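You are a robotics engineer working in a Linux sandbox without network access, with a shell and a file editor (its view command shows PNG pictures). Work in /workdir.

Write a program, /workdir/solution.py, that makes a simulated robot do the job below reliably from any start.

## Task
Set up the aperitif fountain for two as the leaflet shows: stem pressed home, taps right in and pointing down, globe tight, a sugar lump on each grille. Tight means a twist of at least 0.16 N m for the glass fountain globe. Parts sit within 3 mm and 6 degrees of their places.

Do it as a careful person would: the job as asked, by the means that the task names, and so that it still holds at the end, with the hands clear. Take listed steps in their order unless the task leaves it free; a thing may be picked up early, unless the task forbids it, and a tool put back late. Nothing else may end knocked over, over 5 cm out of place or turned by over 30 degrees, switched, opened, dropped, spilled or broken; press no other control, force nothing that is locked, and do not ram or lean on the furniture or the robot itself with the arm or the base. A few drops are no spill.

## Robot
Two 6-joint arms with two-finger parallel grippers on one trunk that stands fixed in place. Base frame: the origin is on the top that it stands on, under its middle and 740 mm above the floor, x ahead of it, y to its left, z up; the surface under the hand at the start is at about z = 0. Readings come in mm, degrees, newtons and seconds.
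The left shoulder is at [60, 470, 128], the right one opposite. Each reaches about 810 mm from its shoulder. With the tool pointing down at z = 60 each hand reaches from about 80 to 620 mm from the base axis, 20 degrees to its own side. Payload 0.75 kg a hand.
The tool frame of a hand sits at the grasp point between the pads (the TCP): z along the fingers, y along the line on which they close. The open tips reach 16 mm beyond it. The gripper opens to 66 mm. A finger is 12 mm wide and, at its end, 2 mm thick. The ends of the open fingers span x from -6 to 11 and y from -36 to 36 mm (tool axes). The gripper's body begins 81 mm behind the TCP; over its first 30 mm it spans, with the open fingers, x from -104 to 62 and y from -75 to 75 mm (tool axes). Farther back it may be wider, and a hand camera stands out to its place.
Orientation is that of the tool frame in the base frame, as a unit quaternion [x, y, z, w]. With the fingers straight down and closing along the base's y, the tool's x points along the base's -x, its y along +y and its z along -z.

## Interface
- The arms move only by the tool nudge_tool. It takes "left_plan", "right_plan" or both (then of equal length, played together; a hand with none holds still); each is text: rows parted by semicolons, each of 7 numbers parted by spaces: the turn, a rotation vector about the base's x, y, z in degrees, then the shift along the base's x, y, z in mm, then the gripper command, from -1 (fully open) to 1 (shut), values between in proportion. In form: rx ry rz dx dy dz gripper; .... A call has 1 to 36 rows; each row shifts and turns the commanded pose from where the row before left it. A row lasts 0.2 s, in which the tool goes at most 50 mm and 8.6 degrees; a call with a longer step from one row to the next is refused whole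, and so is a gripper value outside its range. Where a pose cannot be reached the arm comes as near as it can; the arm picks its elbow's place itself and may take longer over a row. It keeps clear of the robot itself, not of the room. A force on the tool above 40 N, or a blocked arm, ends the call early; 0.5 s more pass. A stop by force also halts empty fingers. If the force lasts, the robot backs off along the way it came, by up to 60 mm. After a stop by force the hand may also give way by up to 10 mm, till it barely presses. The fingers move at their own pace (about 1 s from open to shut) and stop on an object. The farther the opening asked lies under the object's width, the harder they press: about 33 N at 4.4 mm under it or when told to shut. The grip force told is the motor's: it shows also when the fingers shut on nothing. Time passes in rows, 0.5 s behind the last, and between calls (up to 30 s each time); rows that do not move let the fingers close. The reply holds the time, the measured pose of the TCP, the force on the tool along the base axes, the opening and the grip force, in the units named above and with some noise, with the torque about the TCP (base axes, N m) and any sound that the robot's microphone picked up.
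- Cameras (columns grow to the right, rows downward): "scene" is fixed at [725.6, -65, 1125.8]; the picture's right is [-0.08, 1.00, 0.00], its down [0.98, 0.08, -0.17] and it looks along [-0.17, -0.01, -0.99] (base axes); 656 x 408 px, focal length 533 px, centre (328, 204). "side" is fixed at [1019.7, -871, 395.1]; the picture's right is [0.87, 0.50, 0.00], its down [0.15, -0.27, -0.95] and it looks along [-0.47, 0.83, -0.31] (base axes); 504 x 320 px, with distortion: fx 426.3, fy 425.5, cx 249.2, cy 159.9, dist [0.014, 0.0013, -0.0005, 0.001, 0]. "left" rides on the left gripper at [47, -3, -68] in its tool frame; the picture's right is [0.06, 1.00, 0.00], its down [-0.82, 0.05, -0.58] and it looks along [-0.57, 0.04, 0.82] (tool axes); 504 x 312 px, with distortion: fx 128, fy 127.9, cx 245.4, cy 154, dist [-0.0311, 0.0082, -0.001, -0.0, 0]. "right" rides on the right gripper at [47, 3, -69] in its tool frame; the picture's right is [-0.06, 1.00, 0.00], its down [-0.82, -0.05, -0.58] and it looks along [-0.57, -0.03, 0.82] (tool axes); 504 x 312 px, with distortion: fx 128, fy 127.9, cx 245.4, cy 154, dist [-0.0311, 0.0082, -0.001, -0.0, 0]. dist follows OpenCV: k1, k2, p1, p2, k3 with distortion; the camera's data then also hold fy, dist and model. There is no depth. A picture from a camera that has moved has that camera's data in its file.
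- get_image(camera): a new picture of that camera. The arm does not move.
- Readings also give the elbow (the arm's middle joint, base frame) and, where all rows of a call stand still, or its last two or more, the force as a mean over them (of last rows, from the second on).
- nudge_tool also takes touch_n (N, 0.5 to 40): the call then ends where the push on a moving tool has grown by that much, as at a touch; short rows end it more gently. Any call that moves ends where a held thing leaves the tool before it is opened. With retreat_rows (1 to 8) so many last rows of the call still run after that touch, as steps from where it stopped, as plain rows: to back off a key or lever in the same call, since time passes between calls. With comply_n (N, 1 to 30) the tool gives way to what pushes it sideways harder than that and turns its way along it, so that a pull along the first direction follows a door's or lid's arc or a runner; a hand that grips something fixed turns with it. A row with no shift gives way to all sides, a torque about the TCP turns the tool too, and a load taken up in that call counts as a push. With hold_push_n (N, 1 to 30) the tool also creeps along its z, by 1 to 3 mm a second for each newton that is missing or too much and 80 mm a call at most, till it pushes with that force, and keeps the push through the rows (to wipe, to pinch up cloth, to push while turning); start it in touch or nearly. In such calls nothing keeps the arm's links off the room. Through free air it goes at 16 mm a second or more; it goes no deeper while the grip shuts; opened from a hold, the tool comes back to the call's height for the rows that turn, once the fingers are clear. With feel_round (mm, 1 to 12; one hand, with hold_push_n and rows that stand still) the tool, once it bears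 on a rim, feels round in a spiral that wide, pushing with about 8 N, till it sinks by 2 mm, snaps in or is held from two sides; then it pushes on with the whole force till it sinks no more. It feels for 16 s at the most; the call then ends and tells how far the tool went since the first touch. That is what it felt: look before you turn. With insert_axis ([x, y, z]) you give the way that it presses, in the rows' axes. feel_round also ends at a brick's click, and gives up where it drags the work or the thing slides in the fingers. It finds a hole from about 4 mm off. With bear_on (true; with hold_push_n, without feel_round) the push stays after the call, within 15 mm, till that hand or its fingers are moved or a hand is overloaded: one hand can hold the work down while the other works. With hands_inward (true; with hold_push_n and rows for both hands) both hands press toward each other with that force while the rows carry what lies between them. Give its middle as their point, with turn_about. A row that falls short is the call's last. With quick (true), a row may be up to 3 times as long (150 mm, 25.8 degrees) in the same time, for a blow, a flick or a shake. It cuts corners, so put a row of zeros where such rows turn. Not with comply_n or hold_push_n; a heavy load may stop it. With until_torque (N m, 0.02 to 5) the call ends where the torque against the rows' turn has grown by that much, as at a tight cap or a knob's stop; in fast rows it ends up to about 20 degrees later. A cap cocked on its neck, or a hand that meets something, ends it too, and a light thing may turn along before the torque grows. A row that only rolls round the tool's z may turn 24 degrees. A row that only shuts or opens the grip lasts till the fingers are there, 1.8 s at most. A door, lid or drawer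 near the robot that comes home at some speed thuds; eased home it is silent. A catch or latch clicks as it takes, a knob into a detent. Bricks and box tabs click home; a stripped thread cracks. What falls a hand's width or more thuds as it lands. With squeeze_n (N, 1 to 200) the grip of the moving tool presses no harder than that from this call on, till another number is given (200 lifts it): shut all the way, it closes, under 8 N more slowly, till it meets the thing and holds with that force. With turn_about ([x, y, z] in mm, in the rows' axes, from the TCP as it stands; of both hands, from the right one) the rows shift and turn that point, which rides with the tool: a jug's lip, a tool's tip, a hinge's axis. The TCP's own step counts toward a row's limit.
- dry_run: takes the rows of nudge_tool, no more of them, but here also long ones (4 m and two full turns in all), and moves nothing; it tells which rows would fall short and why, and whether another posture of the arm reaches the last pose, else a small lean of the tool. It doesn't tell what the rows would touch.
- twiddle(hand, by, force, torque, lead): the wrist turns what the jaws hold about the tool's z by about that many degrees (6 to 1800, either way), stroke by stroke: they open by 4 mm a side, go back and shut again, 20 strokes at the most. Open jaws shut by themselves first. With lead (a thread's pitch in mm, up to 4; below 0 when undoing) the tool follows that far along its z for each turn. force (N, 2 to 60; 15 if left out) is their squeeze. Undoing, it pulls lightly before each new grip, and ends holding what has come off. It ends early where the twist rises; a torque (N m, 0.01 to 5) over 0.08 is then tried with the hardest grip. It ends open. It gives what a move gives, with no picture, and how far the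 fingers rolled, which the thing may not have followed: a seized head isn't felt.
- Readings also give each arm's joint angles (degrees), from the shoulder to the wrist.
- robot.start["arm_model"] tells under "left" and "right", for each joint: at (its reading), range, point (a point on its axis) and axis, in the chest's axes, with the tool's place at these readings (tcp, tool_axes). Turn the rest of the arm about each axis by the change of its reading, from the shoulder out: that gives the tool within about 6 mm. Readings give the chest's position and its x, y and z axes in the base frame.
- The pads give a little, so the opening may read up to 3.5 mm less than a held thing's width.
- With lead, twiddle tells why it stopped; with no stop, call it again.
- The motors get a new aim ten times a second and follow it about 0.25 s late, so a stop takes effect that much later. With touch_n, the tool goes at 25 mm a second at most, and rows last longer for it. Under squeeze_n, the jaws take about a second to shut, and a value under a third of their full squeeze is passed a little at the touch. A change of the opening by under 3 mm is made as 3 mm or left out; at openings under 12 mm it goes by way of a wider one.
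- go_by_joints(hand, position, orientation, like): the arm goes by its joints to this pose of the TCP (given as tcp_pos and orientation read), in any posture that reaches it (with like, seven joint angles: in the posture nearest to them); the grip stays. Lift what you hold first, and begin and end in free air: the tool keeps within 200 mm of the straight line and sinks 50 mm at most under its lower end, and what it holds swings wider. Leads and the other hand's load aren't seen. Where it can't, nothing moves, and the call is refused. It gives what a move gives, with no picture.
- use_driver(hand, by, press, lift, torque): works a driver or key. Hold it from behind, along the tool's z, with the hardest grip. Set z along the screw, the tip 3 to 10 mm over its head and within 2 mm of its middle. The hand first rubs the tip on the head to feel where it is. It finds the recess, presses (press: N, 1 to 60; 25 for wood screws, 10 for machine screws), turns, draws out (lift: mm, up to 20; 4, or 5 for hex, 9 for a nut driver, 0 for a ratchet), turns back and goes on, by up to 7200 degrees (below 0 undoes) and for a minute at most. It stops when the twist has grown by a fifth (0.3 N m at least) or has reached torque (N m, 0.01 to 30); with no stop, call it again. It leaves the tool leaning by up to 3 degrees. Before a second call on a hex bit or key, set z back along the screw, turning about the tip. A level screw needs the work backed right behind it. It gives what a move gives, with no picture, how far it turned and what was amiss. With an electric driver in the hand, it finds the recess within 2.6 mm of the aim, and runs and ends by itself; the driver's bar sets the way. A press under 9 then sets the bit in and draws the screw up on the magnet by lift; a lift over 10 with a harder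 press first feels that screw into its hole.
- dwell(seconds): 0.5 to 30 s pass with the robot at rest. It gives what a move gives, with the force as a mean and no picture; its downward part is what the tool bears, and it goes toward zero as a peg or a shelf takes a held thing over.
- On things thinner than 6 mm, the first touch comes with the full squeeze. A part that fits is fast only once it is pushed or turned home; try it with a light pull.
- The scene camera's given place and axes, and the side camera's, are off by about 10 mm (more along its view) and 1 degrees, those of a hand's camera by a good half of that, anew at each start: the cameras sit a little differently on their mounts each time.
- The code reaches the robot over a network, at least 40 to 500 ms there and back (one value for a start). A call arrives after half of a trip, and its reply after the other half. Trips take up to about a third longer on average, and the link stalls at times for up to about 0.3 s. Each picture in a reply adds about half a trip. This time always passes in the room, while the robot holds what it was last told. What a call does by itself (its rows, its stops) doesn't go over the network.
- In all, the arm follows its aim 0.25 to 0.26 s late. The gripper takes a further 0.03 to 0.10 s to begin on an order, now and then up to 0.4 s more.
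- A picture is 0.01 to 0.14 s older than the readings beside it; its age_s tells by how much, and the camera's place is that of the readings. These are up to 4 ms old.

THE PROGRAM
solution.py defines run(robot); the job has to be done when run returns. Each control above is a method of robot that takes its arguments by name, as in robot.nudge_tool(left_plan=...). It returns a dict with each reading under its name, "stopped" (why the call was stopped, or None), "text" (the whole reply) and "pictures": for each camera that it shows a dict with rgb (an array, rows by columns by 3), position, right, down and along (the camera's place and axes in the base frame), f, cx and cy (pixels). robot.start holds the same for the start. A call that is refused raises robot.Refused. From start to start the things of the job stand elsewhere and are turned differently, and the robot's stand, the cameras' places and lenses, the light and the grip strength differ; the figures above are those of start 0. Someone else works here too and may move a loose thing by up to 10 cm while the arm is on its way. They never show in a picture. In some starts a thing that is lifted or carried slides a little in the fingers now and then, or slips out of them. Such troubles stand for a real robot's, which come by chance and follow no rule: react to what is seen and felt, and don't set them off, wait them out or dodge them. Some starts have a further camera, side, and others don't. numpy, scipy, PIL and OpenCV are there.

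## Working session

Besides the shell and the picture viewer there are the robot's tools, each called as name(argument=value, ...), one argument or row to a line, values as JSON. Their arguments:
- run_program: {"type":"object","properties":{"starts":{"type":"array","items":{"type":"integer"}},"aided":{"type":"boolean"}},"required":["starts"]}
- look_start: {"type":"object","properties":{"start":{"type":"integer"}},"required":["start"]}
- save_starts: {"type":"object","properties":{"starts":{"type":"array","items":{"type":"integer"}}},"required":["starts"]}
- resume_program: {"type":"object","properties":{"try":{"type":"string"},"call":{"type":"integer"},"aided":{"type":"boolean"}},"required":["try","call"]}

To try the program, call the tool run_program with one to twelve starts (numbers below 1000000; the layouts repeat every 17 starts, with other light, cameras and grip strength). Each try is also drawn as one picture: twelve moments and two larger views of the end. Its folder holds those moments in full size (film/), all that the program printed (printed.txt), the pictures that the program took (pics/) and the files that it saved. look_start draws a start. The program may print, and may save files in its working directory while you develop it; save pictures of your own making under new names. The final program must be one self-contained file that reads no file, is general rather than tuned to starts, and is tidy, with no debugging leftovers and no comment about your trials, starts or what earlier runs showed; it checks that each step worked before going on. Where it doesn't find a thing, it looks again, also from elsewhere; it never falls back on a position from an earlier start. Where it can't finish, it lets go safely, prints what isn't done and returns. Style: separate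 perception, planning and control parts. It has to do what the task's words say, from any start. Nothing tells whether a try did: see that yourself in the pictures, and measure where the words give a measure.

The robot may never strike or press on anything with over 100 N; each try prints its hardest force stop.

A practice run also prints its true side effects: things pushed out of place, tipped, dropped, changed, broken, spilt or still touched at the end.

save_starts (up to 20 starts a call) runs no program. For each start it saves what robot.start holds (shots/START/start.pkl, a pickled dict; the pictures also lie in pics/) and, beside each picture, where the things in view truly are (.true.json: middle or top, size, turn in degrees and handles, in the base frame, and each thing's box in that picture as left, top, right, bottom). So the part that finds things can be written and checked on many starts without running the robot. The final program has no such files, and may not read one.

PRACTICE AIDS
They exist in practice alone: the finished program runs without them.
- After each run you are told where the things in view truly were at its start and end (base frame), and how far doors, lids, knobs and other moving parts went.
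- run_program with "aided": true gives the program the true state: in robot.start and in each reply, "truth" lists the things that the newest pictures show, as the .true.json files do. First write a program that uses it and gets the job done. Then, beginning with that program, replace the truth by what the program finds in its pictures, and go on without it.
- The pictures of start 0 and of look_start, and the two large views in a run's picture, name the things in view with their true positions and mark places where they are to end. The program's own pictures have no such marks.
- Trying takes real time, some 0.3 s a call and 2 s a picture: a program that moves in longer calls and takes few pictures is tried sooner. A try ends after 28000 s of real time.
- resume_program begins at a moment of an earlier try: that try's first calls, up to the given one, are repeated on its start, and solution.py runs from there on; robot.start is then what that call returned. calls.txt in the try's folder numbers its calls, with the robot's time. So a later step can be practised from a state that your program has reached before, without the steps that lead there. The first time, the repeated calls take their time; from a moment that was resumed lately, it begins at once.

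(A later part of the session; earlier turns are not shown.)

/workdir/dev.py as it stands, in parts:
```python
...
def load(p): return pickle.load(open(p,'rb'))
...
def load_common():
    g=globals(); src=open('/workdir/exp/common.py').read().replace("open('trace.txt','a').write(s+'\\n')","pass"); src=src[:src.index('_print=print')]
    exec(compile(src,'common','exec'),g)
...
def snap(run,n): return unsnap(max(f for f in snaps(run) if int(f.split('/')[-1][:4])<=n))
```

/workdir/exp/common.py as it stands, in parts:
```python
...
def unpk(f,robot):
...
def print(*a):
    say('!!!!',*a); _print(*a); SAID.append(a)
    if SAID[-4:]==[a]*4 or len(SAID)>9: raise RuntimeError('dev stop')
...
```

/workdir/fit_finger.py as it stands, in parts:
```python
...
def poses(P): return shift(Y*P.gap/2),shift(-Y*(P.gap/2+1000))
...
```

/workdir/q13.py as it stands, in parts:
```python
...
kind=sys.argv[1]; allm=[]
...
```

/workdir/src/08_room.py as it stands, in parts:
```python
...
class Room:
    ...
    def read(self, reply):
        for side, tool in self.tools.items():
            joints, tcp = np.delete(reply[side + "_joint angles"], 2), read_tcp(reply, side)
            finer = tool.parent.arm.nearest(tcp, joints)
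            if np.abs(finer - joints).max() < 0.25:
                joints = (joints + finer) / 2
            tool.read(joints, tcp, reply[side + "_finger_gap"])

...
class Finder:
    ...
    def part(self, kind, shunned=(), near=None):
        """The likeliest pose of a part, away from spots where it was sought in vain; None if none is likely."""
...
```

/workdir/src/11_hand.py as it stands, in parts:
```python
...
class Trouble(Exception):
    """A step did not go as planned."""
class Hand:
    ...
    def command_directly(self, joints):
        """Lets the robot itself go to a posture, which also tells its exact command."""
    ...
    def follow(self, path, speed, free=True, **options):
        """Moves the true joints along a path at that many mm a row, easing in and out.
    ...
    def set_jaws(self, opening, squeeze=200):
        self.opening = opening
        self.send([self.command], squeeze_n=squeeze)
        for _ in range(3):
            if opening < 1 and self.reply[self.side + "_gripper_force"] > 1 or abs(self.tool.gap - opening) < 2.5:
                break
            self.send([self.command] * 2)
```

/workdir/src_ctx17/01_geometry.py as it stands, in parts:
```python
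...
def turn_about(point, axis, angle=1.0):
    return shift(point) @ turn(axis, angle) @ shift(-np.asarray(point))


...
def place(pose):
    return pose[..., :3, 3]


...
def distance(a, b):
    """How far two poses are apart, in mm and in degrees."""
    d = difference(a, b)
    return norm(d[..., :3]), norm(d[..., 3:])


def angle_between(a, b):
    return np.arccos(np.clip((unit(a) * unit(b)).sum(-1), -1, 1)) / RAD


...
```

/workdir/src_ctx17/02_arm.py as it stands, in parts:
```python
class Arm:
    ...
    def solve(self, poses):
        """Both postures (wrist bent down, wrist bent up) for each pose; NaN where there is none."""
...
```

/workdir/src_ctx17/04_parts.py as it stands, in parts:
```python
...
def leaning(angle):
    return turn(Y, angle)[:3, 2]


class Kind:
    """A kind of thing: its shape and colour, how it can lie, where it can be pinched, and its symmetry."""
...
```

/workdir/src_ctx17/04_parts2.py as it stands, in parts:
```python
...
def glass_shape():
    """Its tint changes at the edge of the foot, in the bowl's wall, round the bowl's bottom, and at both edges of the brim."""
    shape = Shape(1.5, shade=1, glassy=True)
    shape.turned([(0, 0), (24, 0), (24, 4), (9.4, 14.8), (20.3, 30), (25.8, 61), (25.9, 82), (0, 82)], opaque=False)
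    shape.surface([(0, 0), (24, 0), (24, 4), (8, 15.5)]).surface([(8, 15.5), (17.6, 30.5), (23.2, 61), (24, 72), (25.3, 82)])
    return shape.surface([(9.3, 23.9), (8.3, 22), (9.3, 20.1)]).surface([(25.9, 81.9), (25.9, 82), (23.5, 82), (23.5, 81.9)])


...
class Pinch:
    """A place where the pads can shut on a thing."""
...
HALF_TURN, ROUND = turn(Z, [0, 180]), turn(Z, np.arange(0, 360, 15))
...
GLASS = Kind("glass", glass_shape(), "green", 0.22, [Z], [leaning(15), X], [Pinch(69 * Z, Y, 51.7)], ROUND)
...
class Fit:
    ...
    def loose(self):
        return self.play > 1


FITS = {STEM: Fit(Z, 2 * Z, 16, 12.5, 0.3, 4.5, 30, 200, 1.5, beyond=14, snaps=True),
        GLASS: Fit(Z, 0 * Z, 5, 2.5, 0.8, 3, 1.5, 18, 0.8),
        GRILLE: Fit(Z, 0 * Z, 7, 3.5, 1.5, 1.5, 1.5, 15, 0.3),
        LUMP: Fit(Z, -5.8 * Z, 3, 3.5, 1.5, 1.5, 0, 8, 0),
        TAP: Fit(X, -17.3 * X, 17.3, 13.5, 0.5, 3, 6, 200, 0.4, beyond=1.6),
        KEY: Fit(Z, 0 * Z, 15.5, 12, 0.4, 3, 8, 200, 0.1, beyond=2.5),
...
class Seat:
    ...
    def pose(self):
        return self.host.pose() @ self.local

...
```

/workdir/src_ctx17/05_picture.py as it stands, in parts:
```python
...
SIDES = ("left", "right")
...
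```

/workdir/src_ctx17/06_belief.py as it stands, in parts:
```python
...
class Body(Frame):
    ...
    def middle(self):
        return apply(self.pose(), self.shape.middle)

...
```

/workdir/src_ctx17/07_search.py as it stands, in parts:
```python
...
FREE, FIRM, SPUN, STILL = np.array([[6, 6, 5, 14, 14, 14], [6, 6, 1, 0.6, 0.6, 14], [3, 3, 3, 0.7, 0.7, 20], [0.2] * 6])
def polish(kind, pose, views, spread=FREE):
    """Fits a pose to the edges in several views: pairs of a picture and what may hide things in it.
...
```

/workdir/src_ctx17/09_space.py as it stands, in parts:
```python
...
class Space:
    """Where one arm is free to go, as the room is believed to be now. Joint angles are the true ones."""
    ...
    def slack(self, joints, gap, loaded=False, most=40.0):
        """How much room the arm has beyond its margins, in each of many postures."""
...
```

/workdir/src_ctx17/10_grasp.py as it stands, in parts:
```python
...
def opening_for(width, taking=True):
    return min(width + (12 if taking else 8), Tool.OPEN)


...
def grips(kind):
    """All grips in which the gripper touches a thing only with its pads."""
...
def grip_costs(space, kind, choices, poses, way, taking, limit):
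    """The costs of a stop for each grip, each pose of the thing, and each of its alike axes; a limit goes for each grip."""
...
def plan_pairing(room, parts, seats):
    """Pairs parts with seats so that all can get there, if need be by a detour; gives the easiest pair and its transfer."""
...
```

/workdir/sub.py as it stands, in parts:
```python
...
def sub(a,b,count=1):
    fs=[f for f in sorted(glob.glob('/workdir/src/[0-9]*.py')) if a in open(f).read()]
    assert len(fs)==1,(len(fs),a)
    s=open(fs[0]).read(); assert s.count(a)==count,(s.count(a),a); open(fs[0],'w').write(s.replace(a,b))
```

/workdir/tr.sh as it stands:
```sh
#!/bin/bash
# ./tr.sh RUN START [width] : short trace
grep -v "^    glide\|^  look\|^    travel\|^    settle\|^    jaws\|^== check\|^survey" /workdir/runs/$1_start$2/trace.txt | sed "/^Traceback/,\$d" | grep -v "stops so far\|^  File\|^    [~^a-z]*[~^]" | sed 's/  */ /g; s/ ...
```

View /workdir/v/a.jpg

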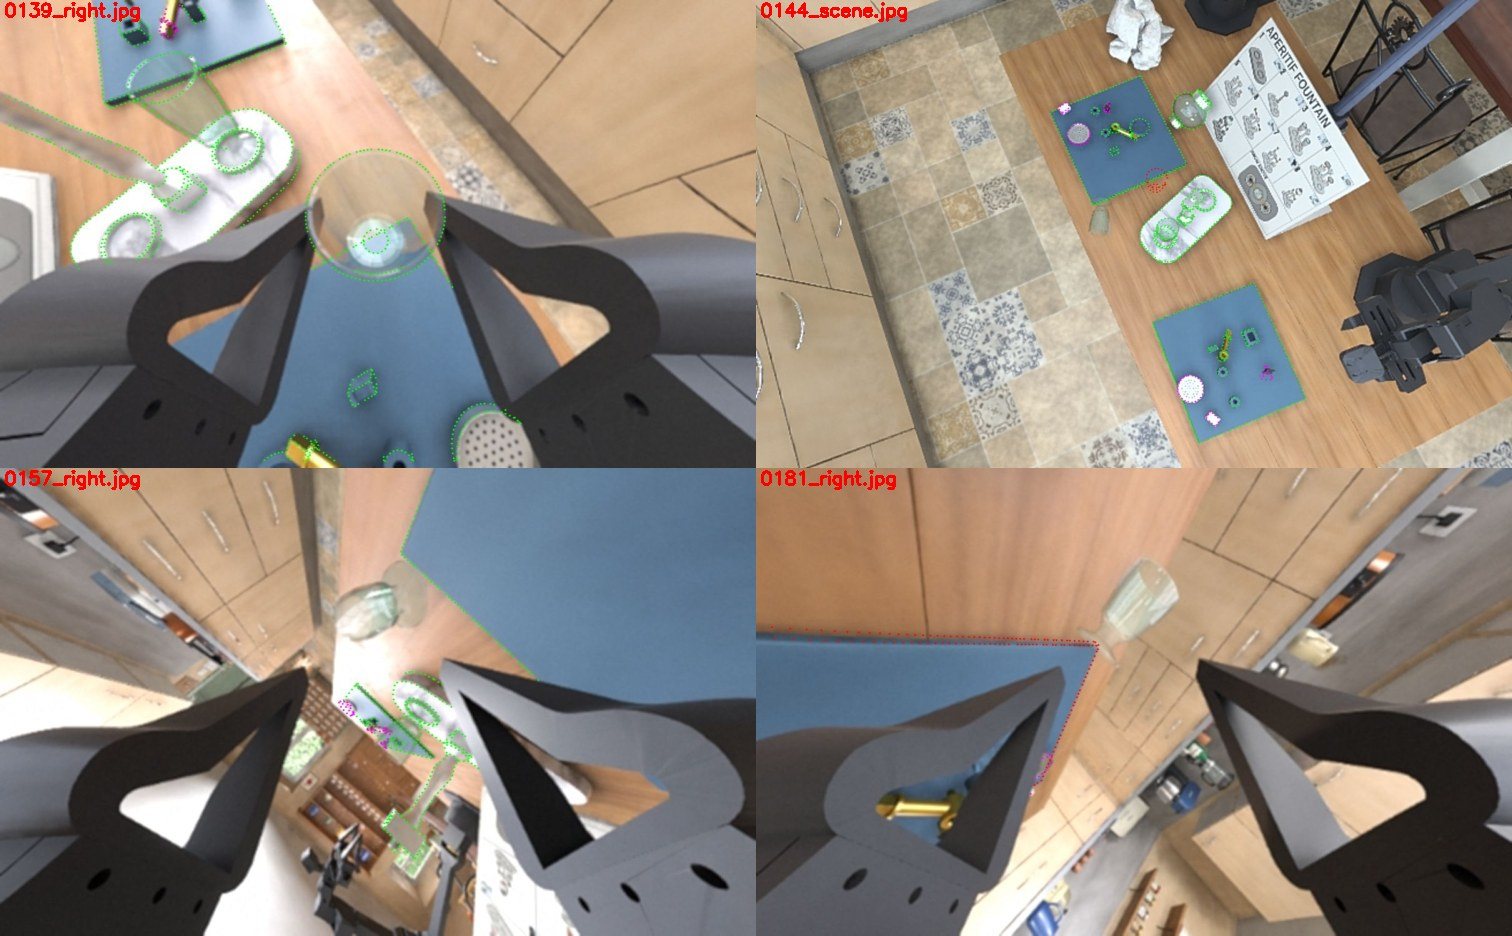

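```bash
cd /workdir && ./tr.sh 041 135 190 | sed -n 1,95p
```

```text
 slow plan_plinth 7s
drag right 0.18 [-40. 0. -90.]
!!!! Trouble: the right hand cannot reach that far.
 slow plan_plinth 7s
drag right 0.12 [-20. 0. -30.]
dragged [ 1.2 -0.71 -1.38] [486, -17, 19] 122 0 est [496.14 -24.52 19.14] 121.61 0.08
 slow plan_plinth 7s
 slow fit_lying 5s
 fit 57 stem True 0.69 [469, 160, 19] -117 88 est [479.02 153.5 20.48] -117.61 88.01
 fit 57 tap True 0.52 [523, 307, 18] 146 15 est [535.87 300.12 18.76] 146.37 14.43
choose stem left cost 4.21 width 14.40 tilt 80.04 xup 0.98
lifted 70 stem [ 0.3 -0.1 0.2 -0.8 -0.6 0.8] 0.57 [466, 161, 57] -117 87 est [475.74 155.22 58.16] 62.48 87.20
 # 71 ['stopped in row 9 (left hand): the held thing left the tool; the commanded pose is now the measured one']
!!!! Trouble: a thing slipped out of the fingers.
 slow fit_lying 21s
 fit 80 stem False None [479, 125, 20] 172 88 est [506.63 88.49 16.48] -0.02 89.99
 slow fit_lying 23s
 fit 84 stem False None [479, 125, 20] 172 88 est [541.03 117.96 19.43] 115.78 103.28
 fit 90 stem True 0.61 [479, 125, 20] 172 88 est [487.98 118.44 20.61] -6 88.21
choose stem left cost 1.53 width 14.40 tilt 70.13 xup 0.94
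 # 98 ['stopped in row 5 (left hand): the held thing left the tool; the commanded pose is now the measured one']
!!!! Trouble: a thing slipped out of the fingers.
 slow fit_lying 4s
 fit 107 stem True 0.59 [477, 128, 20] 171 88 est [486.81 121.7 20.2 ] -18.74 87.98
choose stem left cost 0.94 width 14.40 tilt 70.11 xup 0.94
lifted 116 stem [-1.5 0.9 -0.5 0.5 -0.4 -0.4] 0.51 [477, 129, 59] 168 87 est [485.69 121.7 59.06] 5.01 87.16
 # 117 ['stopped in row 8 (left hand): the held thing left the tool; the commanded pose is now the measured one']
!!!! Trouble: a thing slipped out of the fingers.
 slow fit_lying 17s
 fit 126 stem False None [434, 110, 21] 121 86 est [427.93 95.65 16.41] 0.14 90.00
 slow fit_lying 18s
 fit 130 stem False None [434, 110, 21] 121 86 est [387.77 235.42 16.06] -48.35 89.02
 slow fit_lying 15s
 fit 136 stem True 0.34 [434, 110, 21] 121 86 est [444.64 102.27 21.01] 106.66 87.67
choose stem left cost 2.83 width 24.80 tilt 90.12 xup 1.00
!!!! Trouble: the fingers did not get hold of the stem as planned.
 slow fit_lying 18s
 fit 154 stem True 0.36 [434, 111, 21] 121 87 est [443.94 105.46 20.58] 104.61 87.77
choose stem left cost 5.28 width 14.40 tilt 80.13 xup 0.99
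lifted 169 stem [ 2.7 -0. -0.2 0.3 -0.7 -1.7] 0.40 [433, 109, 62] 121 86 est [442.82 101.89 62.64] 106.36 87.36
 slow fit_held 4s
 measured 176 [488, -19, 128] -121 1 est [495.78 -23.16 130.71] 121.73 0.10
 measured 181 [486, -18, 123] -120 1 est [494.5 -23.06 124.9 ] 121.30 0.39
 pressed 191 left 7.66 push 4.50 
 measured 195 [486, -18, 122] -120 1 est [495.74 -23.7 123.19] 120.18 1.47
 pressed 203 left 6.51 push 4.50 
 measured 207 [485, -18, 125] -119 0 est [494.61 -24.44 125.62] 120.74 0.56
 pressed 214 left 6.10 push 4.50 
 measured 218 [487, -16, 130] -118 0 est [496.19 -22.66 129.59] 121.20 0.38
 pressed 224 left 5.93 push 4.50 
 REFIT 230 stem [ 1. -0.3 3. -2.3 -2.9 0.2]
 measured 230 [486, -18, 132] -118 1 est [497.43 -26.72 132.73] 118.95 2.82
 pressed 237 left 6.63 push 4.50 
 measured 241 [484, -13, 128] -116 3 est [495.37 -22.06 128.83] 120.88 0.09
 pressed 250 left 7.20 push 4.50 
 measured 254 [484, -13, 126] -116 3 est [494.69 -21.57 127.2 ] 122.40 1.03
 pressed 261 left 6.57 push 4.50 
 measured 265 [484, -15, 128] -117 2 est [493.78 -22.71 128.71] 121.42 0.30
 pressed 271 left 7.31 push 4.50 
 measured 277 [485, -15, 128] -117 2 est [495.78 -22.8 128.87] 120.46 0.75
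 pressed 285 left 6.97 push 4.50 
 measured 289 [483, -15, 125] -116 2 est [493.86 -22.66 126.42] 121.47 0.23
 pressed 299 left 7.02 push 4.50 
 measured 303 [487, -13, 128] -115 2 est [497.3 -21.29 126.51] 122.98 0.61
 pressed 312 left 5.02 push 4.50 
 slow fit_held 4s
 measured 316 [484, -14, 128] -117 1 est [493.96 -21.19 128.53] 122.21 0.70
 pressed 324 left 6.35 push 4.50 
 measured 330 [486, -17, 133] -117 1 est [494.9 -22.19 133.68] 122.55 0.99
 pressed 336 left 6.41 push 4.50 
 measured 340 [486, -17, 127] -119 1 est [494.87 -23.03 128.26] 121.29 0.37
 pressed 350 left 6.78 push 4.50 
 measured 354 [486, -17, 127] -119 0 est [494.84 -22.66 128.19] 120.72 0.14
 pressed 364 left 6.37 push 4.50 
!!!! Trouble: the stem does not go in.
 pressed 379 left 5.40 push 1.50 
put down 382 [436, 572, 49] 90 90 est [449.35 566.67 21.38] 7.38 89.95
 slow fit_lying 12s
 fit 389 stem True 0.51 [433, 566, 15] 89 92 est [448.07 562.18 17.23] -90.88 91.87
 fit 389 key True None [470, 429, 23] -130 0 est [482.41 425.97 24.48] 51.27 4.06
choose stem left cost 1.47 width 14.40 tilt 80.07 xup 0.99
lifted 400 stem [ 0. -0.1 -0.8 -0.1 -0.3 -0.3] 0.58 [433, 564, 57] 89 91 est [448.22 557.21 58.14] 88.74 91.24
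 measured 407 [484, -17, 129] 121 0 est [493.65 -24.28 130.54] 121.47 0.21
 measured 410 [484, -16, 124] 121 0 est [493.7 -23.24 125.64] 121.40 0.38
 pressed 415 left -4.18 push 1.50 
 # 423 ['heard: snap']
 pressed 423 left 13.51 push 20 snap
home 423 [-0.14 -0.97 -0.49 -0.27 0.2 0.2 ] True
inside 423 [-0.14 -0.97 -0.49 -0.27 0.2 0.2 ]
CONFIRM 428 stem True [-0.2 -0.3 -0. 0. -0.2 0.8] [486, -17, 104] 122 0 plinth [486, -17, 19] 122.00
 fit 433 glass False None [654, 505, 25] -71 88 est [616.44 474.9 24.61] 85.95 111.90
 fit 438 glass True 0.43 [654, 505, 25] -71 88 est [667.19 497.31 27.74] -134.83 86.25
 fit 444 glass True 0.50 [640, -202, 49] -115 0 est [ 648.1 -211.33 47.69] 1.03 0.92
 fit 444 tap True 0.46 [548, -245, 18] -21 15 est [ 554.43 -251.75 19.11] -22.39 14.02
choose glass right cost 0 width 51.70 tilt 39.92 xup -0.64
```

```bash
cd /workdir && for f in runs/03[678]_*/trace.txt runs/041_*/trace.txt; do awk -v f=$f '/^choose|^drag|^mend/{c=$0} /jaws .*\(0/{j=$0} /left the tool/{split(f,a,"/"); gsub(/ +/," ",j); print a[2], c, "|", j, "|", $2, $6}' $f; done | cut -c1-170; cat src/04_parts2.py | sed -n '/^FITS/,/^}/p;/^class Fit/,/^$/p'; grep -n "Pinch\|pinch" src/04_parts*.py | cut -c1-220
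```

```text
036_start102 choose tap left cost 0.93 width 20.00 tilt 30.03 xup -0.50 |  jaws 425 (0, 200) gap 19.10 grip 32.70 | 426 6
037_start111 choose stem left cost 0.50 width 14.40 tilt 79.89 xup 0.98 |  jaws 34 (0, 200) gap 14.30 grip 33.00 | 37 in
037_start111 choose key right cost 0.34 width 27 tilt 49.42 xup 0.76 |  jaws 716 (0, 200) gap 26.70 grip 32.80 | 719 in
038_start111 choose globe right cost 0.00 width 56 tilt 59.87 xup 0.86 |  jaws 588 (0, 200) gap 54.60 grip 33.20 | 589 5
038_start113 choose grille left cost 0.57 width 58.40 tilt 30.14 xup 0.50 |  jaws 253 (0, 15) gap 57.30 grip 12.50 | 254 5
041_start125 choose glass right cost 0.00 width 51.70 tilt 49.87 xup 0.76 |  jaws 137 (0, 18) gap 50.50 grip 15.70 | 140 7
041_start126 choose glass left cost 0.00 width 51.70 tilt 50.09 xup 0.77 |  jaws 124 (0, 18) gap 50.10 grip 16.70 | 125 5
041_start132 choose grille right cost 0.58 width 58.40 tilt 29.98 xup 0.50 |  jaws 232 (0, 15) gap 57.20 grip 12.80 | 235 5
041_start134 choose stem left cost 2.39 width 14.40 tilt 59.99 xup -0.87 |  jaws 43 (0, 200) gap 14.30 grip 32.60 | 65 3
041_start135 choose stem left cost 4.21 width 14.40 tilt 80.04 xup 0.98 |  jaws 68 (0, 200) gap 14.60 grip 31.80 | 71 9
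041_start135 choose stem left cost 1.53 width 14.40 tilt 70.13 xup 0.94 |  jaws 97 (0, 200) gap 14.30 grip 32.30 | 98 5
041_start135 choose stem left cost 0.94 width 14.40 tilt 70.11 xup 0.94 |  jaws 114 (0, 200) gap 14.30 grip 32.20 | 117 8
class Fit:
    """How a kind of part is handled and goes into its seat."""
    way: np.ndarray     # out of the seat, in the part's axes
    tip: np.ndarray     # the point that goes in first
    depth: float        # how far it goes in
    inside: float       # how near to home it has to get to be surely past the seat's mouth
    play: float         # how far off the middle it can sit there
    probe: float        # the push with which it seeks the mouth, in N
    force: float        # the most push with which it goes home, in N
    squeeze: float      # in N
    weight: float       # in N
    thread: float = 0   # the last part of the way, which it has to be screwed
    beyond: float = 5   # how far past home the hand may press, which covers the part's sliding in the fingers
    snaps: bool = False

FITS = {STEM: Fit(Z, 2 * Z, 16, 12.5, 0.3, 4.5, 30, 200, 1.5, beyond=14, snaps=True),
        GLASS: Fit(Z, 0 * Z, 5, 2.5, 0.8, 3, 1.5, 18, 0.8),
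        GRILLE: Fit(Z, 0 * Z, 7, 3.5, 1.5, 1.5, 1.5, 15, 0.3),
        LUMP: Fit(Z, -5.8 * Z, 3, 3.5, 1.5, 1.5, 0, 8, 0),
        TAP: Fit(X, -17.3 * X, 17.3, 13.5, 0.5, 3, 6, 200, 0.4, beyond=1.6),
        KEY: Fit(Z, 0 * Z, 15.5, 12, 0.4, 3, 8, 200, 0.1, beyond=2.5),
        GLOBE: Fit(Z, 0 * Z, 11, 8, 0.3, 1.5, 1.5, 200, 2, thread=6),
        PLINTH: Fit(Z, 0 * Z, 0, 0, 0, 0, 0, 200, 6)}
TIGHT = 0.2     # the twist that makes the globe tight with some to spare, in N m


@dataclasses.dataclass(eq=False)
class Seat:
    """A place for a kind of part on the thing that takes it."""
    kind: Kind
    host: object
    local: np.ndarray
    unscrewed: float = 0    # how much of the way is still to be screwed
    part: object = None     # the part that is in it
    snapped: bool = False   # whether that has been heard to snap in
    done: bool = False      # whether it has been seen to sit right
    mendings: int = 0       # how often it had to be put right

    def pose(self):
        return self.host.pose() @ self.local

    def way(self):
        """The direction out of it."""
        return self.pose()[:3, :3] @ FITS[self.kind].way

    def turns(self, sweep, step):
        """Turns about it, clockwise and in steps, up to some angle."""
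        return turn_about(place(self.pose()), self.way(), -np.arange(0, sweep + 1.0, step))

    def offset(self, part):
        """Where the tip of a part is from its place, in the seat's axes."""
        tip = FITS[self.kind].tip
        return apply(inverse(self.pose()) @ part.pose(), tip) - tip

    def height(self, part):
        """How far a part still has to go in."""
        return self.offset(part) @ FITS[self.kind].way

    def aside(self, part):
        return self.offset(part) - self.height(part) * FITS[self.kind].way

    def holds(self, part):
        """Whether a part sits within the limits of the task, leaving aside what has to be screwed.

        Till it has been put right twice, it has to be well within them, and to have snapped in if it is made to.
        """
        strict = self.mendings < 3
        if strict and FITS[self.kind].snaps and not self.snapped:
            return False
        share = 1 if not strict else 0.9 if self.done else 0.76
        off = distance(part.pose(), self.pose())[1] if self.kind.alike is not ROUND else angle_between(part.pose()[:3, 2], self.way())
        return norm(self.aside(part)) < 3 * share and self.height(part) - self.unscrewed < 2 * share and off < 6 * share ** 1.3

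    def rests_on(self, other):
        """Whether its part stands on that of another seat."""
        return self.host is other.host and norm((place(self.local) - place(other.local))[:2]) < 1 and self.local[2, 3] > other.local[2, 3]

    def holding(self, part, height, aside=0):
        """The TCP that holds a part, as it lies in the fingers, at some height before its place."""
        return self.pose() @ shift(FITS[self.kind].way * height + aside) @ inverse(part.local)


# The leaflet's steps in their order: the part, the kind of thing that takes it, and its places on each of those.
STEPS = ((STEM, PLINTH, [shift(20.3 * Z)]),
         (GLASS, PLINTH, shift([[RING_X, 0, SLAB], [-RING_X, 0, SLAB]])),
         (GRILLE, PLINTH, shift([[RING_X, 0, 94.5], [-RING_X, 0, 94.5]])),
         (LUMP, PLINTH, shift([[RING_X, 0, 110], [-RING_X, 0, 110]])),
         (TAP, STEM, HALF_TURN @ shift([HEAD_END, 0, TAP_HEIGHT])),
         (KEY, TAP, [shift([BARREL_X, 0, -3.2])]),
         (GLOBE, STEM, [shift(HEAD_TOP * Z)]))
src/04_parts.py:83:    """A kind of thing: its shape and colour, how it can lie, where it can be pinched, and its symmetry."""
src/04_parts.py:85:    def __init__(self, name, shape, colour, least_match=0.45, rests=(Z,), ups=(), pinches=(), alike=(np.eye(4),)):
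src/04_parts.py:89:        self.pinches = pinches      # middle, closing axis, width and cost
src/04_parts2.py:77:class Pinch:
src/04_parts2.py:87:    """Pinches across a round piece, with the closing axis turned from the first by some angles."""
src/04_parts2.py:88:    return [Pinch(middle, apply(turn(axis, angle), first), width, cost, axis) for angle in angles]
src/04_parts2.py:93:PLINTH = Kind("plinth", plinth_shape(), "pale", 0.33, pinches=[Pinch(32 * Z, X, 33.8), Pinch(32 * Z, Y, 27.4)])
src/04_parts2.py:97:            pinches=around(101 * Z, Z, X, 14.4, 0, range(0, 180, 15)) + [Pinch(144 * Z, X, 44, 0.7), Pinch(144 * Z, Y, 24.8, 0.7)])
src/04_parts2.py:98:GLASS = Kind("glass", glass_shape(), "green", 0.22, [Z], [leaning(15), X], [Pinch(69 * Z, Y, 51.7)], ROUND)
src/04_parts2.py:99:GRILLE = Kind("grille", grille_shape(), "pale", 0.42, [Z], [leaning(17)], [Pinch(12 * Z, Y, 58.4)], ROUND)
src/04_parts2.py:101:            [Pinch(3.5 * Z, Y, 18), Pinch(3.5 * Z, X, 27, 0.2)], turn([0 * Z, X, Y, Z], 180))
src/04_parts2.py:104:           + [pinch for angle in range(-45, 46, 15) for pinch in around([BARREL_X, 0, 1.5], Z, Y, 20, (angle / 42) ** 2, [angle])])
src/04_parts2.py:106:           pinches=around(24 * Z, Z, Y, 14, 0, (-15, 0, 15)) + [Pinch(25.2 * Z, X, 27, 0.3)]
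src/04_parts2.py:108:GLOBE = Kind("globe", globe_shape(), "green", 0.42, [Z, leaning(55)], [leaning(103), leaning(113)], [Pinch(96 * Z, Y, 56)], ROUND)
```

```bash
cd /workdir && python3 ov.py 041.135 136 169 175 176; sed -n '/^def fit_lying/,$p' src/07_search.py
```

```text
def fit_lying(kind, spot, views, reach, tumbled=False, step=0):
    """The best fit of a thing near a spot: lying firmly on it, unless a leaning or raised pose is clearly better.

    It may lean over a step of some height, by which the ground falls away near the spot.
    """
    def fit(ups, heights, count, spread):
        poses = shift(spot) @ lying_poses(kind, 8 if kind.shape.radius > 60 else 15, ups)
        shifts = np.arange(-reach, reach + 1, 3)
        return best_fit(kind, poses, np.array(list(itertools.product(shifts, shifts, heights))), views, count, spread)

    firm, free = fit(kind.rests, [0], 4, FIRM), fit(kind.ups, np.arange(9, -1 - 0.7 * step, -4.5), 8, FREE)
    best = firm if firm[2] > free[2] - 0.04 else free
    if tumbled and best[1] < kind.least_match + 0.15:
        anyhow = fit(kind.leanings, [0, 6], 12, FREE)
        best = best if best[2] > anyhow[2] - 0.06 else anyhow
    return best


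def tinge(kind, pose, views):
    """How much of a thing's own colour there is just inside its contour."""
    hues = []
    for picture, blockers in views:
        edges = Edges(picture, kind.shape, pose, blockers)
        hues.extend(sample(picture.hues[kind.colour], edges.pixels - 2 * edges.normals)[edges.contours] if edges.count else [])
    return np.mean(hues or 0)


def slid(pose, toward, pinch, roll):
    """A pose moved toward another as far as the pads allow, whose pose is pinch: by sliding, turning, and rolling."""
    slip = difference(inverse(pinch) @ toward @ inverse(pose) @ pinch, np.eye(4))
    rolling = np.concatenate([np.zeros(3), (inverse(pinch) @ pose)[:3, :3] @ roll])
    return pinch @ nudged(np.eye(4), slip * [1, 0, 1, 0, 1, 0] + rolling * (rolling @ slip)) @ inverse(pinch) @ pose


def fit_held(part, pinch, roll, views):
    """The best fit of a thing that may have slid, turned and rolled between the pads, whose pose is pinch."""
    steps, rolls = np.arange(-10, 10.1, 1.25), np.arange(-16, 17, 8) if roll.any() else [0]
    rolled = turn_about(place(pinch), part.pose()[:3, :3] @ roll, rolls) @ part.pose()
    poses = (turn_about(place(pinch), pinch[:3, 1], np.arange(-66, 67, 6))[:, None] @ rolled).reshape(-1, 4, 4)
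    return best_fit(part.kind, poses, np.array(list(itertools.product(steps, [0], steps))) @ pinch[:3, :3].T, views, 4)
```

View /workdir/v/a.jpg

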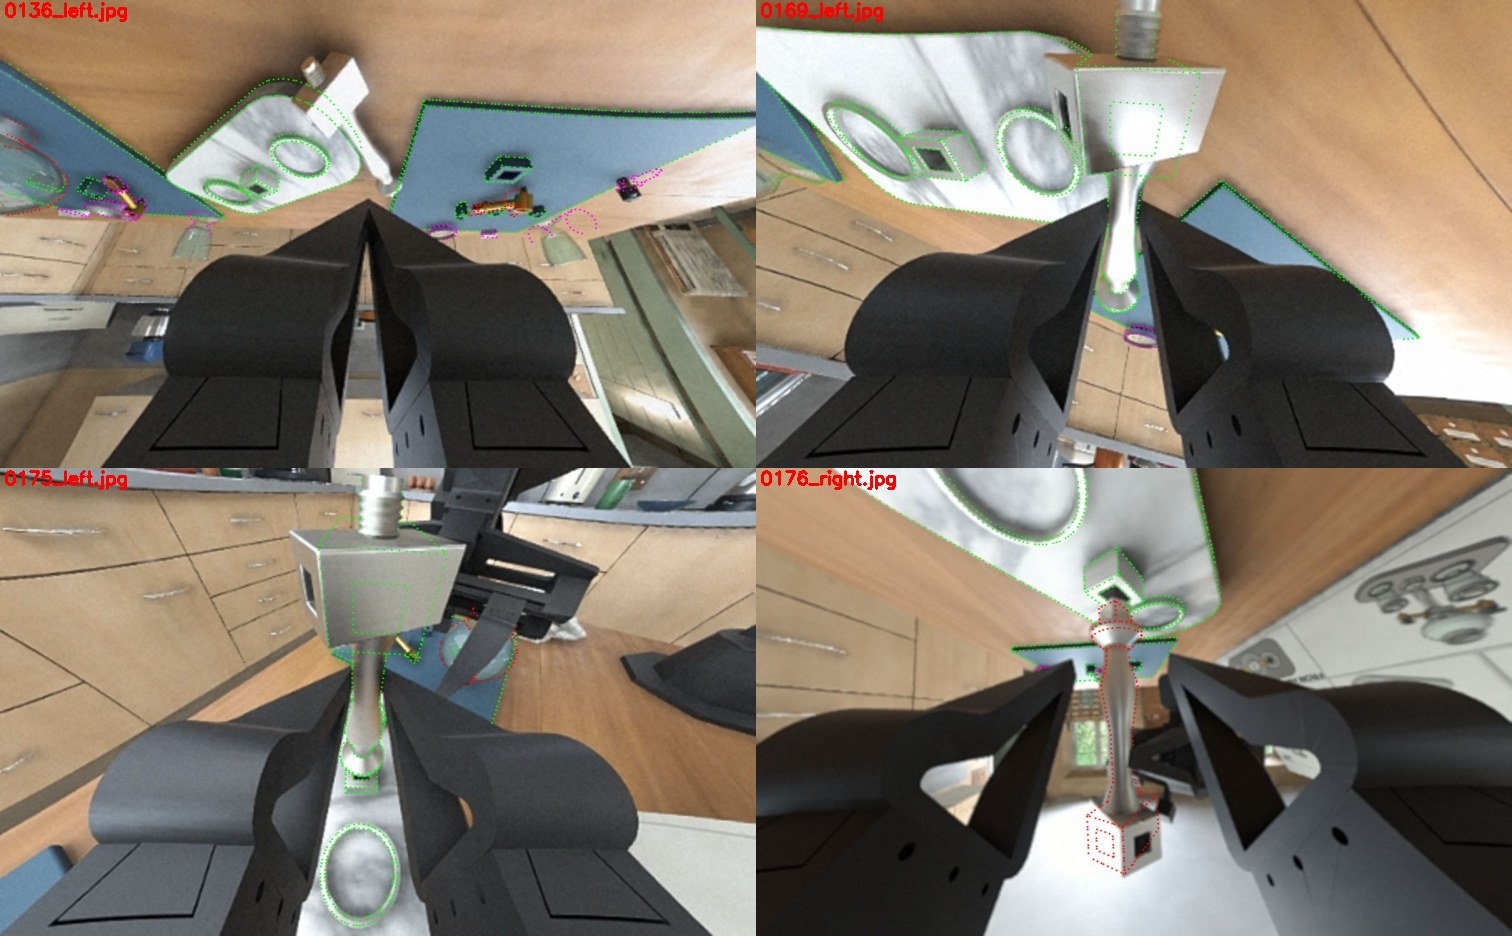

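```bash
cd /workdir && sed -n 75,135p src/04_parts2.py; sed -n '/^def glass_shape/,/^def /p' src/04_parts*.py; sed -n '/^def gripper_balls/,/^def arm_balls/p' src/0*.py | head -50; cat > /tmp/t.py <<'EOF'
exec(open('/workdir/dev.py').read()); load_common()
n,w=unpk('runs/041_start125/ck/0161_next.pkl',None); room=w.room
g=w.loose(GLASS)[0]; print(g.pose().round(2),g.middle(),room.front)
def postures(self,poses,E=[31,17]):
    joints = self.arm.solve(poses)[0]
    good = np.all((joints > self.arm.limits[:, 0] + 9) & (joints < self.arm.limits[:, 1] - 9), -1)
    return np.where((good & (joints[..., 2] > E[0]) & (joints[..., 4] > E[1]))[..., None], joints, np.nan)
Space.postures=postures
for E in ([31,17],[22,17],[22,8],[14,5]):
  postures.__defaults__[0][:]=E
  for side in SIDES:
    sp=Space(room,side,[g],alone=True); ch=grips(GLASS)
    tools=g.pose()@GLASS.alike@ch.poses[:,None]; j=sp.postures(tools); ok=~np.isnan(j[...,0]); sl=sp.slack(j[ok],64)
    c=grip_costs(sp,GLASS,ch,g.pose()[None],45*Z,True,99)
    print(E,side,ok.sum(),'best slack',np.sort(sl)[-3:],'cost',c.min())
EOF
python3 /tmp/t.py
```

```text
@dataclasses.dataclass
class Pinch:
    """A place where the pads can shut on a thing."""
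    middle: np.ndarray
    axis: np.ndarray            # along which they shut
    width: float
    cost: float = 0
    roll: tuple = (0, 0, 0)     # the axis of a round piece


def around(middle, axis, first, width, cost, angles):
    """Pinches across a round piece, with the closing axis turned from the first by some angles."""
    return [Pinch(middle, apply(turn(axis, angle), first), width, cost, axis) for angle in angles]


HALF_TURN, ROUND = turn(Z, [0, 180]), turn(Z, np.arange(0, 360, 15))

PLINTH = Kind("plinth", plinth_shape(), "pale", 0.33, pinches=[Pinch(32 * Z, X, 33.8), Pinch(32 * Z, Y, 27.4)])
BOARDS = (Kind("stem board", board_shape(1), "blue"), Kind("globe board", board_shape(-1), "blue"))
LEAFLET = Kind("leaflet", leaflet_shape(), "pale")
STEM = Kind("stem", stem_shape(), "pale", 0.35, [Y], [X, Z], alike=HALF_TURN,
            pinches=around(101 * Z, Z, X, 14.4, 0, range(0, 180, 15)) + [Pinch(144 * Z, X, 44, 0.7), Pinch(144 * Z, Y, 24.8, 0.7)])
GLASS = Kind("glass", glass_shape(), "green", 0.22, [Z], [leaning(15), X], [Pinch(69 * Z, Y, 51.7)], ROUND)
GRILLE = Kind("grille", grille_shape(), "pale", 0.42, [Z], [leaning(17)], [Pinch(12 * Z, Y, 58.4)], ROUND)
LUMP = Kind("sugar lump", Shape(1.5).box(27, 18, -5.8, 5.8), "pale", 0.45, [Z], [Y, X],
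            [Pinch(3.5 * Z, Y, 18), Pinch(3.5 * Z, X, 27, 0.2)], turn([0 * Z, X, Y, Z], 180))
TAP = Kind("tap", tap_shape(), "brass", 0.35, [Y, -Y, leaning(15)], [Z, -Z],
           around(23 * X, X, Y, 11.3, 0.2, range(0, 180, 15))
           + [pinch for angle in range(-45, 46, 15) for pinch in around([BARREL_X, 0, 1.5], Z, Y, 20, (angle / 42) ** 2, [angle])])
KEY = Kind("key", key_shape(), "dark", 0.33, [[0.3, 1, 0], [-0.3, 1, 0]], [Z, Y, -Z], alike=HALF_TURN,
           pinches=around(24 * Z, Z, Y, 14, 0, (-15, 0, 15)) + [Pinch(25.2 * Z, X, 27, 0.3)]
           + around(8 * Z, Z, Y, 8, 2, range(0, 180, 30)) + around(4.5 * Z, Z, Y, 8, 3, range(0, 180, 30)))
GLOBE = Kind("globe", globe_shape(), "green", 0.42, [Z, leaning(55)], [leaning(103), leaning(113)], [Pinch(96 * Z, Y, 56)], ROUND)
FLAT = (PLINTH, *BOARDS)


@dataclasses.dataclass
class Fit:
    """How a kind of part is handled and goes into its seat."""
    way: np.ndarray     # out of the seat, in the part's axes
    tip: np.ndarray     # the point that goes in first
    depth: float        # how far it goes in
    inside: float       # how near to home it has to get to be surely past the seat's mouth
    play: float         # how far off the middle it can sit there
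    probe: float        # the push with which it seeks the mouth, in N
    force: float        # the most push with which it goes home, in N
    squeeze: float      # in N
    weight: float       # in N
    thread: float = 0   # the last part of the way, which it has to be screwed
    beyond: float = 5   # how far past home the hand may press, which covers the part's sliding in the fingers
    snaps: bool = False

    @property
    def deep(self):
        return self.depth > 10

    @property
    def loose(self):
        return self.play > 1

def glass_shape():
    """Its tint changes at the edge of the foot, in the bowl's wall, round the bowl's bottom, and at both edges of the brim."""
    shape = Shape(1.5, shade=1, glassy=True)
    shape.turned([(0, 0), (24, 0), (24, 4), (9.4, 14.8), (20.3, 30), (25.8, 61), (25.9, 82), (0, 82)], opaque=False)
    shape.surface([(0, 0), (24, 0), (24, 4), (8, 15.5)]).surface([(8, 15.5), (17.6, 30.5), (23.2, 61), (24, 72), (25.3, 82)])
    return shape.surface([(9.3, 23.9), (8.3, 22), (9.3, 20.1)]).surface([(25.9, 81.9), (25.9, 82), (23.5, 82), (23.5, 81.9)])


def grille_shape():
def gripper_balls(gap):
    fingers = [(FINGER_BALLS + [0, gap / 2, 0, 0, 0]) * [1, side, 1, 1, 1] for side in (1, -1)]
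    return np.vstack([GRIPPER_BALLS, *fingers])


def arm_balls(arm, joints, at_tool):
[[ -0.05   0.86   0.51 627.02]
 [ -0.02  -0.51   0.86 -53.55]
 [  1.     0.03   0.05  24.34]
 [  0.     0.     0.     1.  ]] [647.8  -18.26  26.21] 711.0
[31, 17] left 0 best slack [] cost inf
[31, 17] right 0 best slack [] cost inf
[22, 17] left 0 best slack [] cost inf
[22, 17] right 0 best slack [] cost inf
[22, 8] left 0 best slack [] cost inf
[22, 8] right 0 best slack [] cost inf
[14, 5] left 0 best slack [] cost inf
[14, 5] right 0 best slack [] cost inf
```

```bash
cd /workdir && cat > /tmp/t.py <<'EOF'
exec(open('/workdir/dev.py').read()); load_common()
for n,name,k,r in load('runs/041_start125/log.pkl')[139:152]:
    if name=='get_image': print(n,'img'); continue
    rows=[v for a,v in k.items() if a.endswith('plan')]
    print(n,name,len(rows[0].split(';')) if rows else k.get('like'),'t',r['t'],r['right_joint angles'],r['right_finger_gap'],r['stopped'],[l for l in r['text'].split('\n') if not l.startswith(('left_','right_','t:','chest')) and l.strip()])
n,w=unpk('runs/041_start125/ck/0145_recover.pkl',None); h=w.hands['right']; print(h.command,h.command_sure,h.linkage.joints,h.linkage.offsets)
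n,w=unpk('runs/041_start125/ck/0144_next.pkl',None); h=w.hands['right']; print(h.command,h.command_sure,h.linkage.joints,h.linkage.offsets)
n,w=unpk('runs/041_start125/ck/0140_recover.pkl',None); h=w.hands['right']; print(h.command,h.command_sure,h.linkage.joints,h.linkage.offsets)
EOF
python3 /tmp/t.py | cut -c1-330
```

```text
140 nudge_tool 19 t 405.7 [35.5, 30.0, 0.0, 75.9, 48.2, 46.8, 106.8] 10.7 stopped in row 7 (right hand): the held thing left the tool; the commanded pose is now the measured one ["right joints allow a turn about the tool's z of: [60.0, -280.0]", 'stopped in row 7 (right hand): the held thing left the tool; the commanded pose is 
141 nudge_tool 2 t 406.7 [35.4, 30.0, 0.0, 75.9, 48.3, 46.8, 106.7] 0.0 None ["left joints allow a turn about the tool's z of: [170.0, -170.0]"]
142 nudge_tool 2 t 407.8 [35.5, 30.0, 0.0, 75.8, 48.3, 46.8, 107.0] 0.0 None ["right joints allow a turn about the tool's z of: [60.0, -280.0]"]
143 nudge_tool 24 t 413.2 [-0.7, -18.3, 0.0, 95.7, 0.8, 93.9, -1.1] 0.0 None ["right joints allow a turn about the tool's z of: [170.0, -170.0]"]
144 img
145 nudge_tool 20 t 418.6 [40.6, 24.7, 0.0, 78.9, 15.4, 47.9, -31.0] 0.0 None ["right joints allow a turn about the tool's z of: [200.0, -140.0]"]
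146 nudge_tool 2 t 419.6 [40.6, 24.7, 0.0, 78.9, 15.4, 47.9, -31.0] 0.0 None ["left joints allow a turn about the tool's z of: [170.0, -170.0]"]
147 nudge_tool 2 t 420.6 [40.7, 24.7, 0.0, 75.9, 14.8, 52.3, -30.6] 0.0 None ["right joints allow a turn about the tool's z of: [200.0, -140.0]"]
148 nudge_tool 1 t 422.2 [40.7, 24.7, 0.0, 75.8, 14.8, 52.4, -30.6] 66.1 None ["right joints allow a turn about the tool's z of: [200.0, -140.0]"]
149 nudge_tool 7 t 424.2 [39.9, 20.6, 0.0, 73.4, 14.2, 60.6, -30.4] 66.1 None ["right joints allow a turn about the tool's z of: [200.0, -140.0]"]
150 nudge_tool 19 t 428.8 [-0.4, -18.9, 0.0, 96.4, 0.6, 93.7, -0.8] 66.1 None ["right joints allow a turn about the tool's z of: [170.0, -170.0]"]
151 go_by_joints [0.13371819391355166, -21.11356559524254, 0.0, 100.12928511886487, -0.2893276370027633, 89.97274623727414, 0.32002878606076646] t 429.7 [-0.1, -19.6, 0.0, 99.8, 0.0, 90.6, 0.0] 66.1 None []
152 img
[ 41.1   23.48  82.1   16.18  42.91 -31.24] False [ 40.58  24.69  78.95  15.47  47.87 -31.08] [-0.13 -0.13  0.13  0.06 -1.65  2.89]
[ -0.13 -20.78  99.84  -0.2   90.17  -0.07] False [ -0.65 -18.31  95.77   0.75  93.84  -1.03] [-0.13 -0.13  0.13  0.06 -1.65  2.89]
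[ 35.46  30.03  75.93  48.26  46.81 106.75] False [ 35.46  30.03  75.93  48.26  46.81 106.75] [-0.12 -0.13  0.13  0.06 -1.65  2.9 ]
```

```bash
cd /workdir && cat > /tmp/e1.py <<'EOF'
from sub import sub
sub('''        stopped = self.follow(path, speed) or f"{self.side} forearm leant" in self.reply["text"]
        if stopped or np.abs(self.linkage.joints + self.linkage.offsets - posture).max() > 4:
            raise Trouble(f"the {self.side} arm met something on its way")
        if not self.command_sure and space.slack(posture, self.tool.gap, True) > 15:
            self.command_directly(self.command)
''','''        stopped = self.follow(path, speed) or f"{self.side} forearm leant" in self.reply["text"]
        if not stopped and not self.command_sure and space.slack(posture, self.tool.gap, True) > 15:
            self.command_directly(self.command)
        if stopped or np.abs(self.linkage.joints + self.linkage.offsets - posture).max() > 4:
            raise Trouble(f"the {self.side} arm met something on its way")
''')
sub('''            hand.weight, self.reviewed = 0, False
''','''            hand.weight, self.reviewed = 0, False
            hand.set_jaws(opening_for(20))
''')
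sub('''    steps, rolls = np.arange(-10, 10.1, 1.25), np.arange(-16, 17, 8) if roll.any() else [0]
    rolled = turn_about(place(pinch), part.pose()[:3, :3] @ roll, rolls) @ part.pose()
    poses = (turn_about(place(pinch), pinch[:3, 1], np.arange(-66, 67, 6))[:, None] @ rolled).reshape(-1, 4, 4)
''','''    steps, rolls = np.arange(-10, 10.1, 1.25), range(-88, 89, 8) if roll.any() else [0]
    turned, rolled = np.transpose([(a, b) for a in range(-66, 67, 6) for b in rolls if abs(a) < 7 or abs(b) < 17])
    poses = turn_about(place(pinch), pinch[:3, 1], turned) @ turn_about(place(pinch), part.pose()[:3, :3] @ roll, rolled) @ part.pose()
''')
sub('''        needed = polish(part.kind, part.pose(), views, STILL)[2] + 0.06 + distance(pose, part.pose())[1] / (60 if FITS[part.kind].loose else 150)
        if match > part.kind.least_match and merit > needed:
''','''        turned = distance(pose, part.pose())[1]
        margin = 0.06 + (turned / 60 if FITS[part.kind].loose else min(turned / 150, 0.2))
        if match > part.kind.least_match and merit > polish(part.kind, part.pose(), views, STILL)[2] + margin:
''')
sub('''transfer.middle, transfer.roll, 0.0''','''transfer.middle, transfer.roll, part.kind.least_match + 0.2''')
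sub('''GLASS = Kind("glass", glass_shape(), "green", 0.22, [Z], [leaning(15), X], [Pinch(69 * Z, Y, 51.7)], ROUND)''',
'''GLASS = Kind("glass", glass_shape(), "green", 0.22, [Z], [leaning(15), X],
             [Pinch(69 * Z, Y, 51.7), Pinch(44 * Z, Y, 47, 6), Pinch(2 * Z, Y, 48, 10)], ROUND)''')
EOF
python3 /tmp/e1.py; sed -n '/^def turn_about/,/^def /p;/^def turn(/,/^def /p' src/01_geometry.py; cat > /tmp/t.py <<'EOF'
exec(open('/workdir/dev.py').read()); load_common()
n,w=unpk('runs/041_start125/ck/0161_next.pkl',None); room=w.room
g=w.loose(GLASS)[0]; t=time.time()
p,s,T=plan_pairing(room,[g],[s for s in w.seats if s.kind is GLASS and not s.done]); print(T.cost,T.side,T.width,T.detour,T.goal,time.time()-t)
if T.side: print('tilt',angle_between((g.pose()@T.alike@T.grip)[:3,2],-Z),angle_between((T.goal@T.grip)[:3,2],-Z))
w,P=snap('041_start135',169)[:2]
EOF
python3 /tmp/t.py; sed -n '/^def snapshot/,/^def nm/p' exp/common.py | cut -c1-200; cat q13.py | head -30
```

```text
def turn(axis, angle=1.0):
    """The pose, or poses, that turn about the origin by the rotation vector axis * angle."""
    vector = np.asarray(axis, float) * np.asarray(angle, float)[..., None]
    pose = shift(np.zeros_like(vector))
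    matrices = Rotation.from_rotvec(vector.reshape(-1, 3), degrees=True).as_matrix()
    pose[..., :3, :3] = matrices.reshape(vector.shape + (3,))
    return pose


def turn_about(point, axis, angle=1.0):
def turn_about(point, axis, angle=1.0):
    return shift(point) @ turn(axis, angle) @ shift(-np.asarray(point))


def frame(origin, z, x):
7.625315757020329 right 47.0 True [[  -0.05   -0.      1.    445.04]
 [   0.03   -1.     -0.   -126.  ]
 [   1.      0.03    0.05   31.36]
 [   0.      0.      0.      1.  ]] 1.523427963256836
tilt 54.60044529978992 54.60044529978992
def snapshot(w,P):
    import zlib
    os.makedirs('st',exist_ok=True); f=io.BytesIO(); Q=copy.copy(P); Q.rgb=P.rgb.astype(np.uint8)
    Pk(f).dump((w.room,Q,w.robot.truth)); open('st/%04d_%s.z'%(w.robot.n,P.camera),'wb').write(zlib.compress(f.getvalue(),1))
def unsnap(fn):
    import zlib
    room,P,truth=unpk(io.BytesIO(zlib.decompress(open(fn,'rb').read())),None); P.matches={}; P.rgb=P.rgb.astype(np.float32)
    return room,P,truth
def look(w,camera,bodies=None):
    t=time.time(); P=w.photograph(camera); snapshot(w,P); w.room.see(P,bodies)
    say('  look',w.robot.n,camera,' '.join('%s:%.2f'%(b.kind.name.split()[-1],b.match) for b in w.room.bodies if b.match is not None and b.known),'(%.1fs)'%(time.time()-t))
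    overlay(w.room,P,w.robot.n); return P
Scout.look=look
def traced(cls,name,fn):
    f=getattr(cls,name)
    def g(*a,**k):
        r=f(*a,**k)
        try: fn(r,*a,**k)
        except Exception as e: say('LOGERR',name,repr(e))
        return r
    setattr(cls,name,g)
def state(h):
    r=h.reply; s=h.side
    return 'F',np.array(r[s+'_contact_force']),'T',np.array(r[s+'_ft_torque']),'gap',h.tool.gap,'sur',h.command-h.linkage.joints-h.leads(h.linkage.joints).mean(0)
traced(Hand,'glide',lambda r,h,goal,*a,**k:say('    glide',h.robot.n,h.side[0],'miss',difference(h.tool.pose(),goal).round(1),'push',float(norm(h.push)),*state(h)))
traced(Hand,'settle',lambda r,h,goal,*a,**k:say('    settle',h.robot.n,h.side[0],'%.1f'%r,difference(h.tool.pose(),goal).round(1)))
traced(Hand,'travel',lambda r,h,goal,*a,**k:say('    travel',h.robot.n,h.side[0],'q',h.linkage.joints.round(0),'miss',difference(h.tool.pose(),goal).round(1) if goal.ndim>1 else ''))
traced(Hand,'set_jaws',lambda r,h,*a,**k:say('    jaws',h.robot.n,a,'gap',h.tool.gap,'grip',h.reply[h.side+'_gripper_force']))
def true_of(w,part):
    c=[t for t in w.robot.truth or [] if 'size' in t and not t['name'].startswith('board') and t['name'].split()[-1]==part.kind.name.split()[-1]]
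    if not c: return 'no truth'
    t=min(c,key=lambda t:norm(t['centre']-part.middle())); return t['centre'],t['yaw'],t['tilt'],'est',part.middle(),float(heading(part.pose()[:3,0])),float(angle_between(part.pose()[:3,2],Z))
def rel(part,seat): return difference(inverse(seat.pose())@part.pose()@shift(FITS[part.kind].tip),shift(FITS[part.kind].tip))
def nm(k): return k.name.split()[-1]
import glob,re,sys,numpy as np
kind=sys.argv[1]; allm=[]
for run in sorted(glob.glob('runs/03[678]_start*')):
    cur=None; tr=[re.sub(' +',' ',l.strip()) for l in open(run+'/trace.txt')]
    prev=None
    for i,l in enumerate(tr):
        if l.startswith('lifted'): cur=l.split()[2]
        m=re.search(r'\] (-?[\d.]+) (\d+) est \[.*\] (-?[\d.]+) ([\d.]+)$',l)
        if m and cur==kind and l.startswith(('measured','lifted')):
            t,e=int(m[2]),float(m[4]); t=min(t,180-t); e=min(e,180-e); allm.append((t,e))
            if 'REFIT' in tr[i-1]: print(run[5:].replace('_start','.'),l.split()[0][:4],tr[i-1][6:],'true tilt',t,'est',round(e),'before',prev)
            prev=(t,round(e))
a=np.array(allm); print(len(a),np.quantile(np.abs(a[:,0]-a[:,1]),[.5,.9,.97,1]))
```

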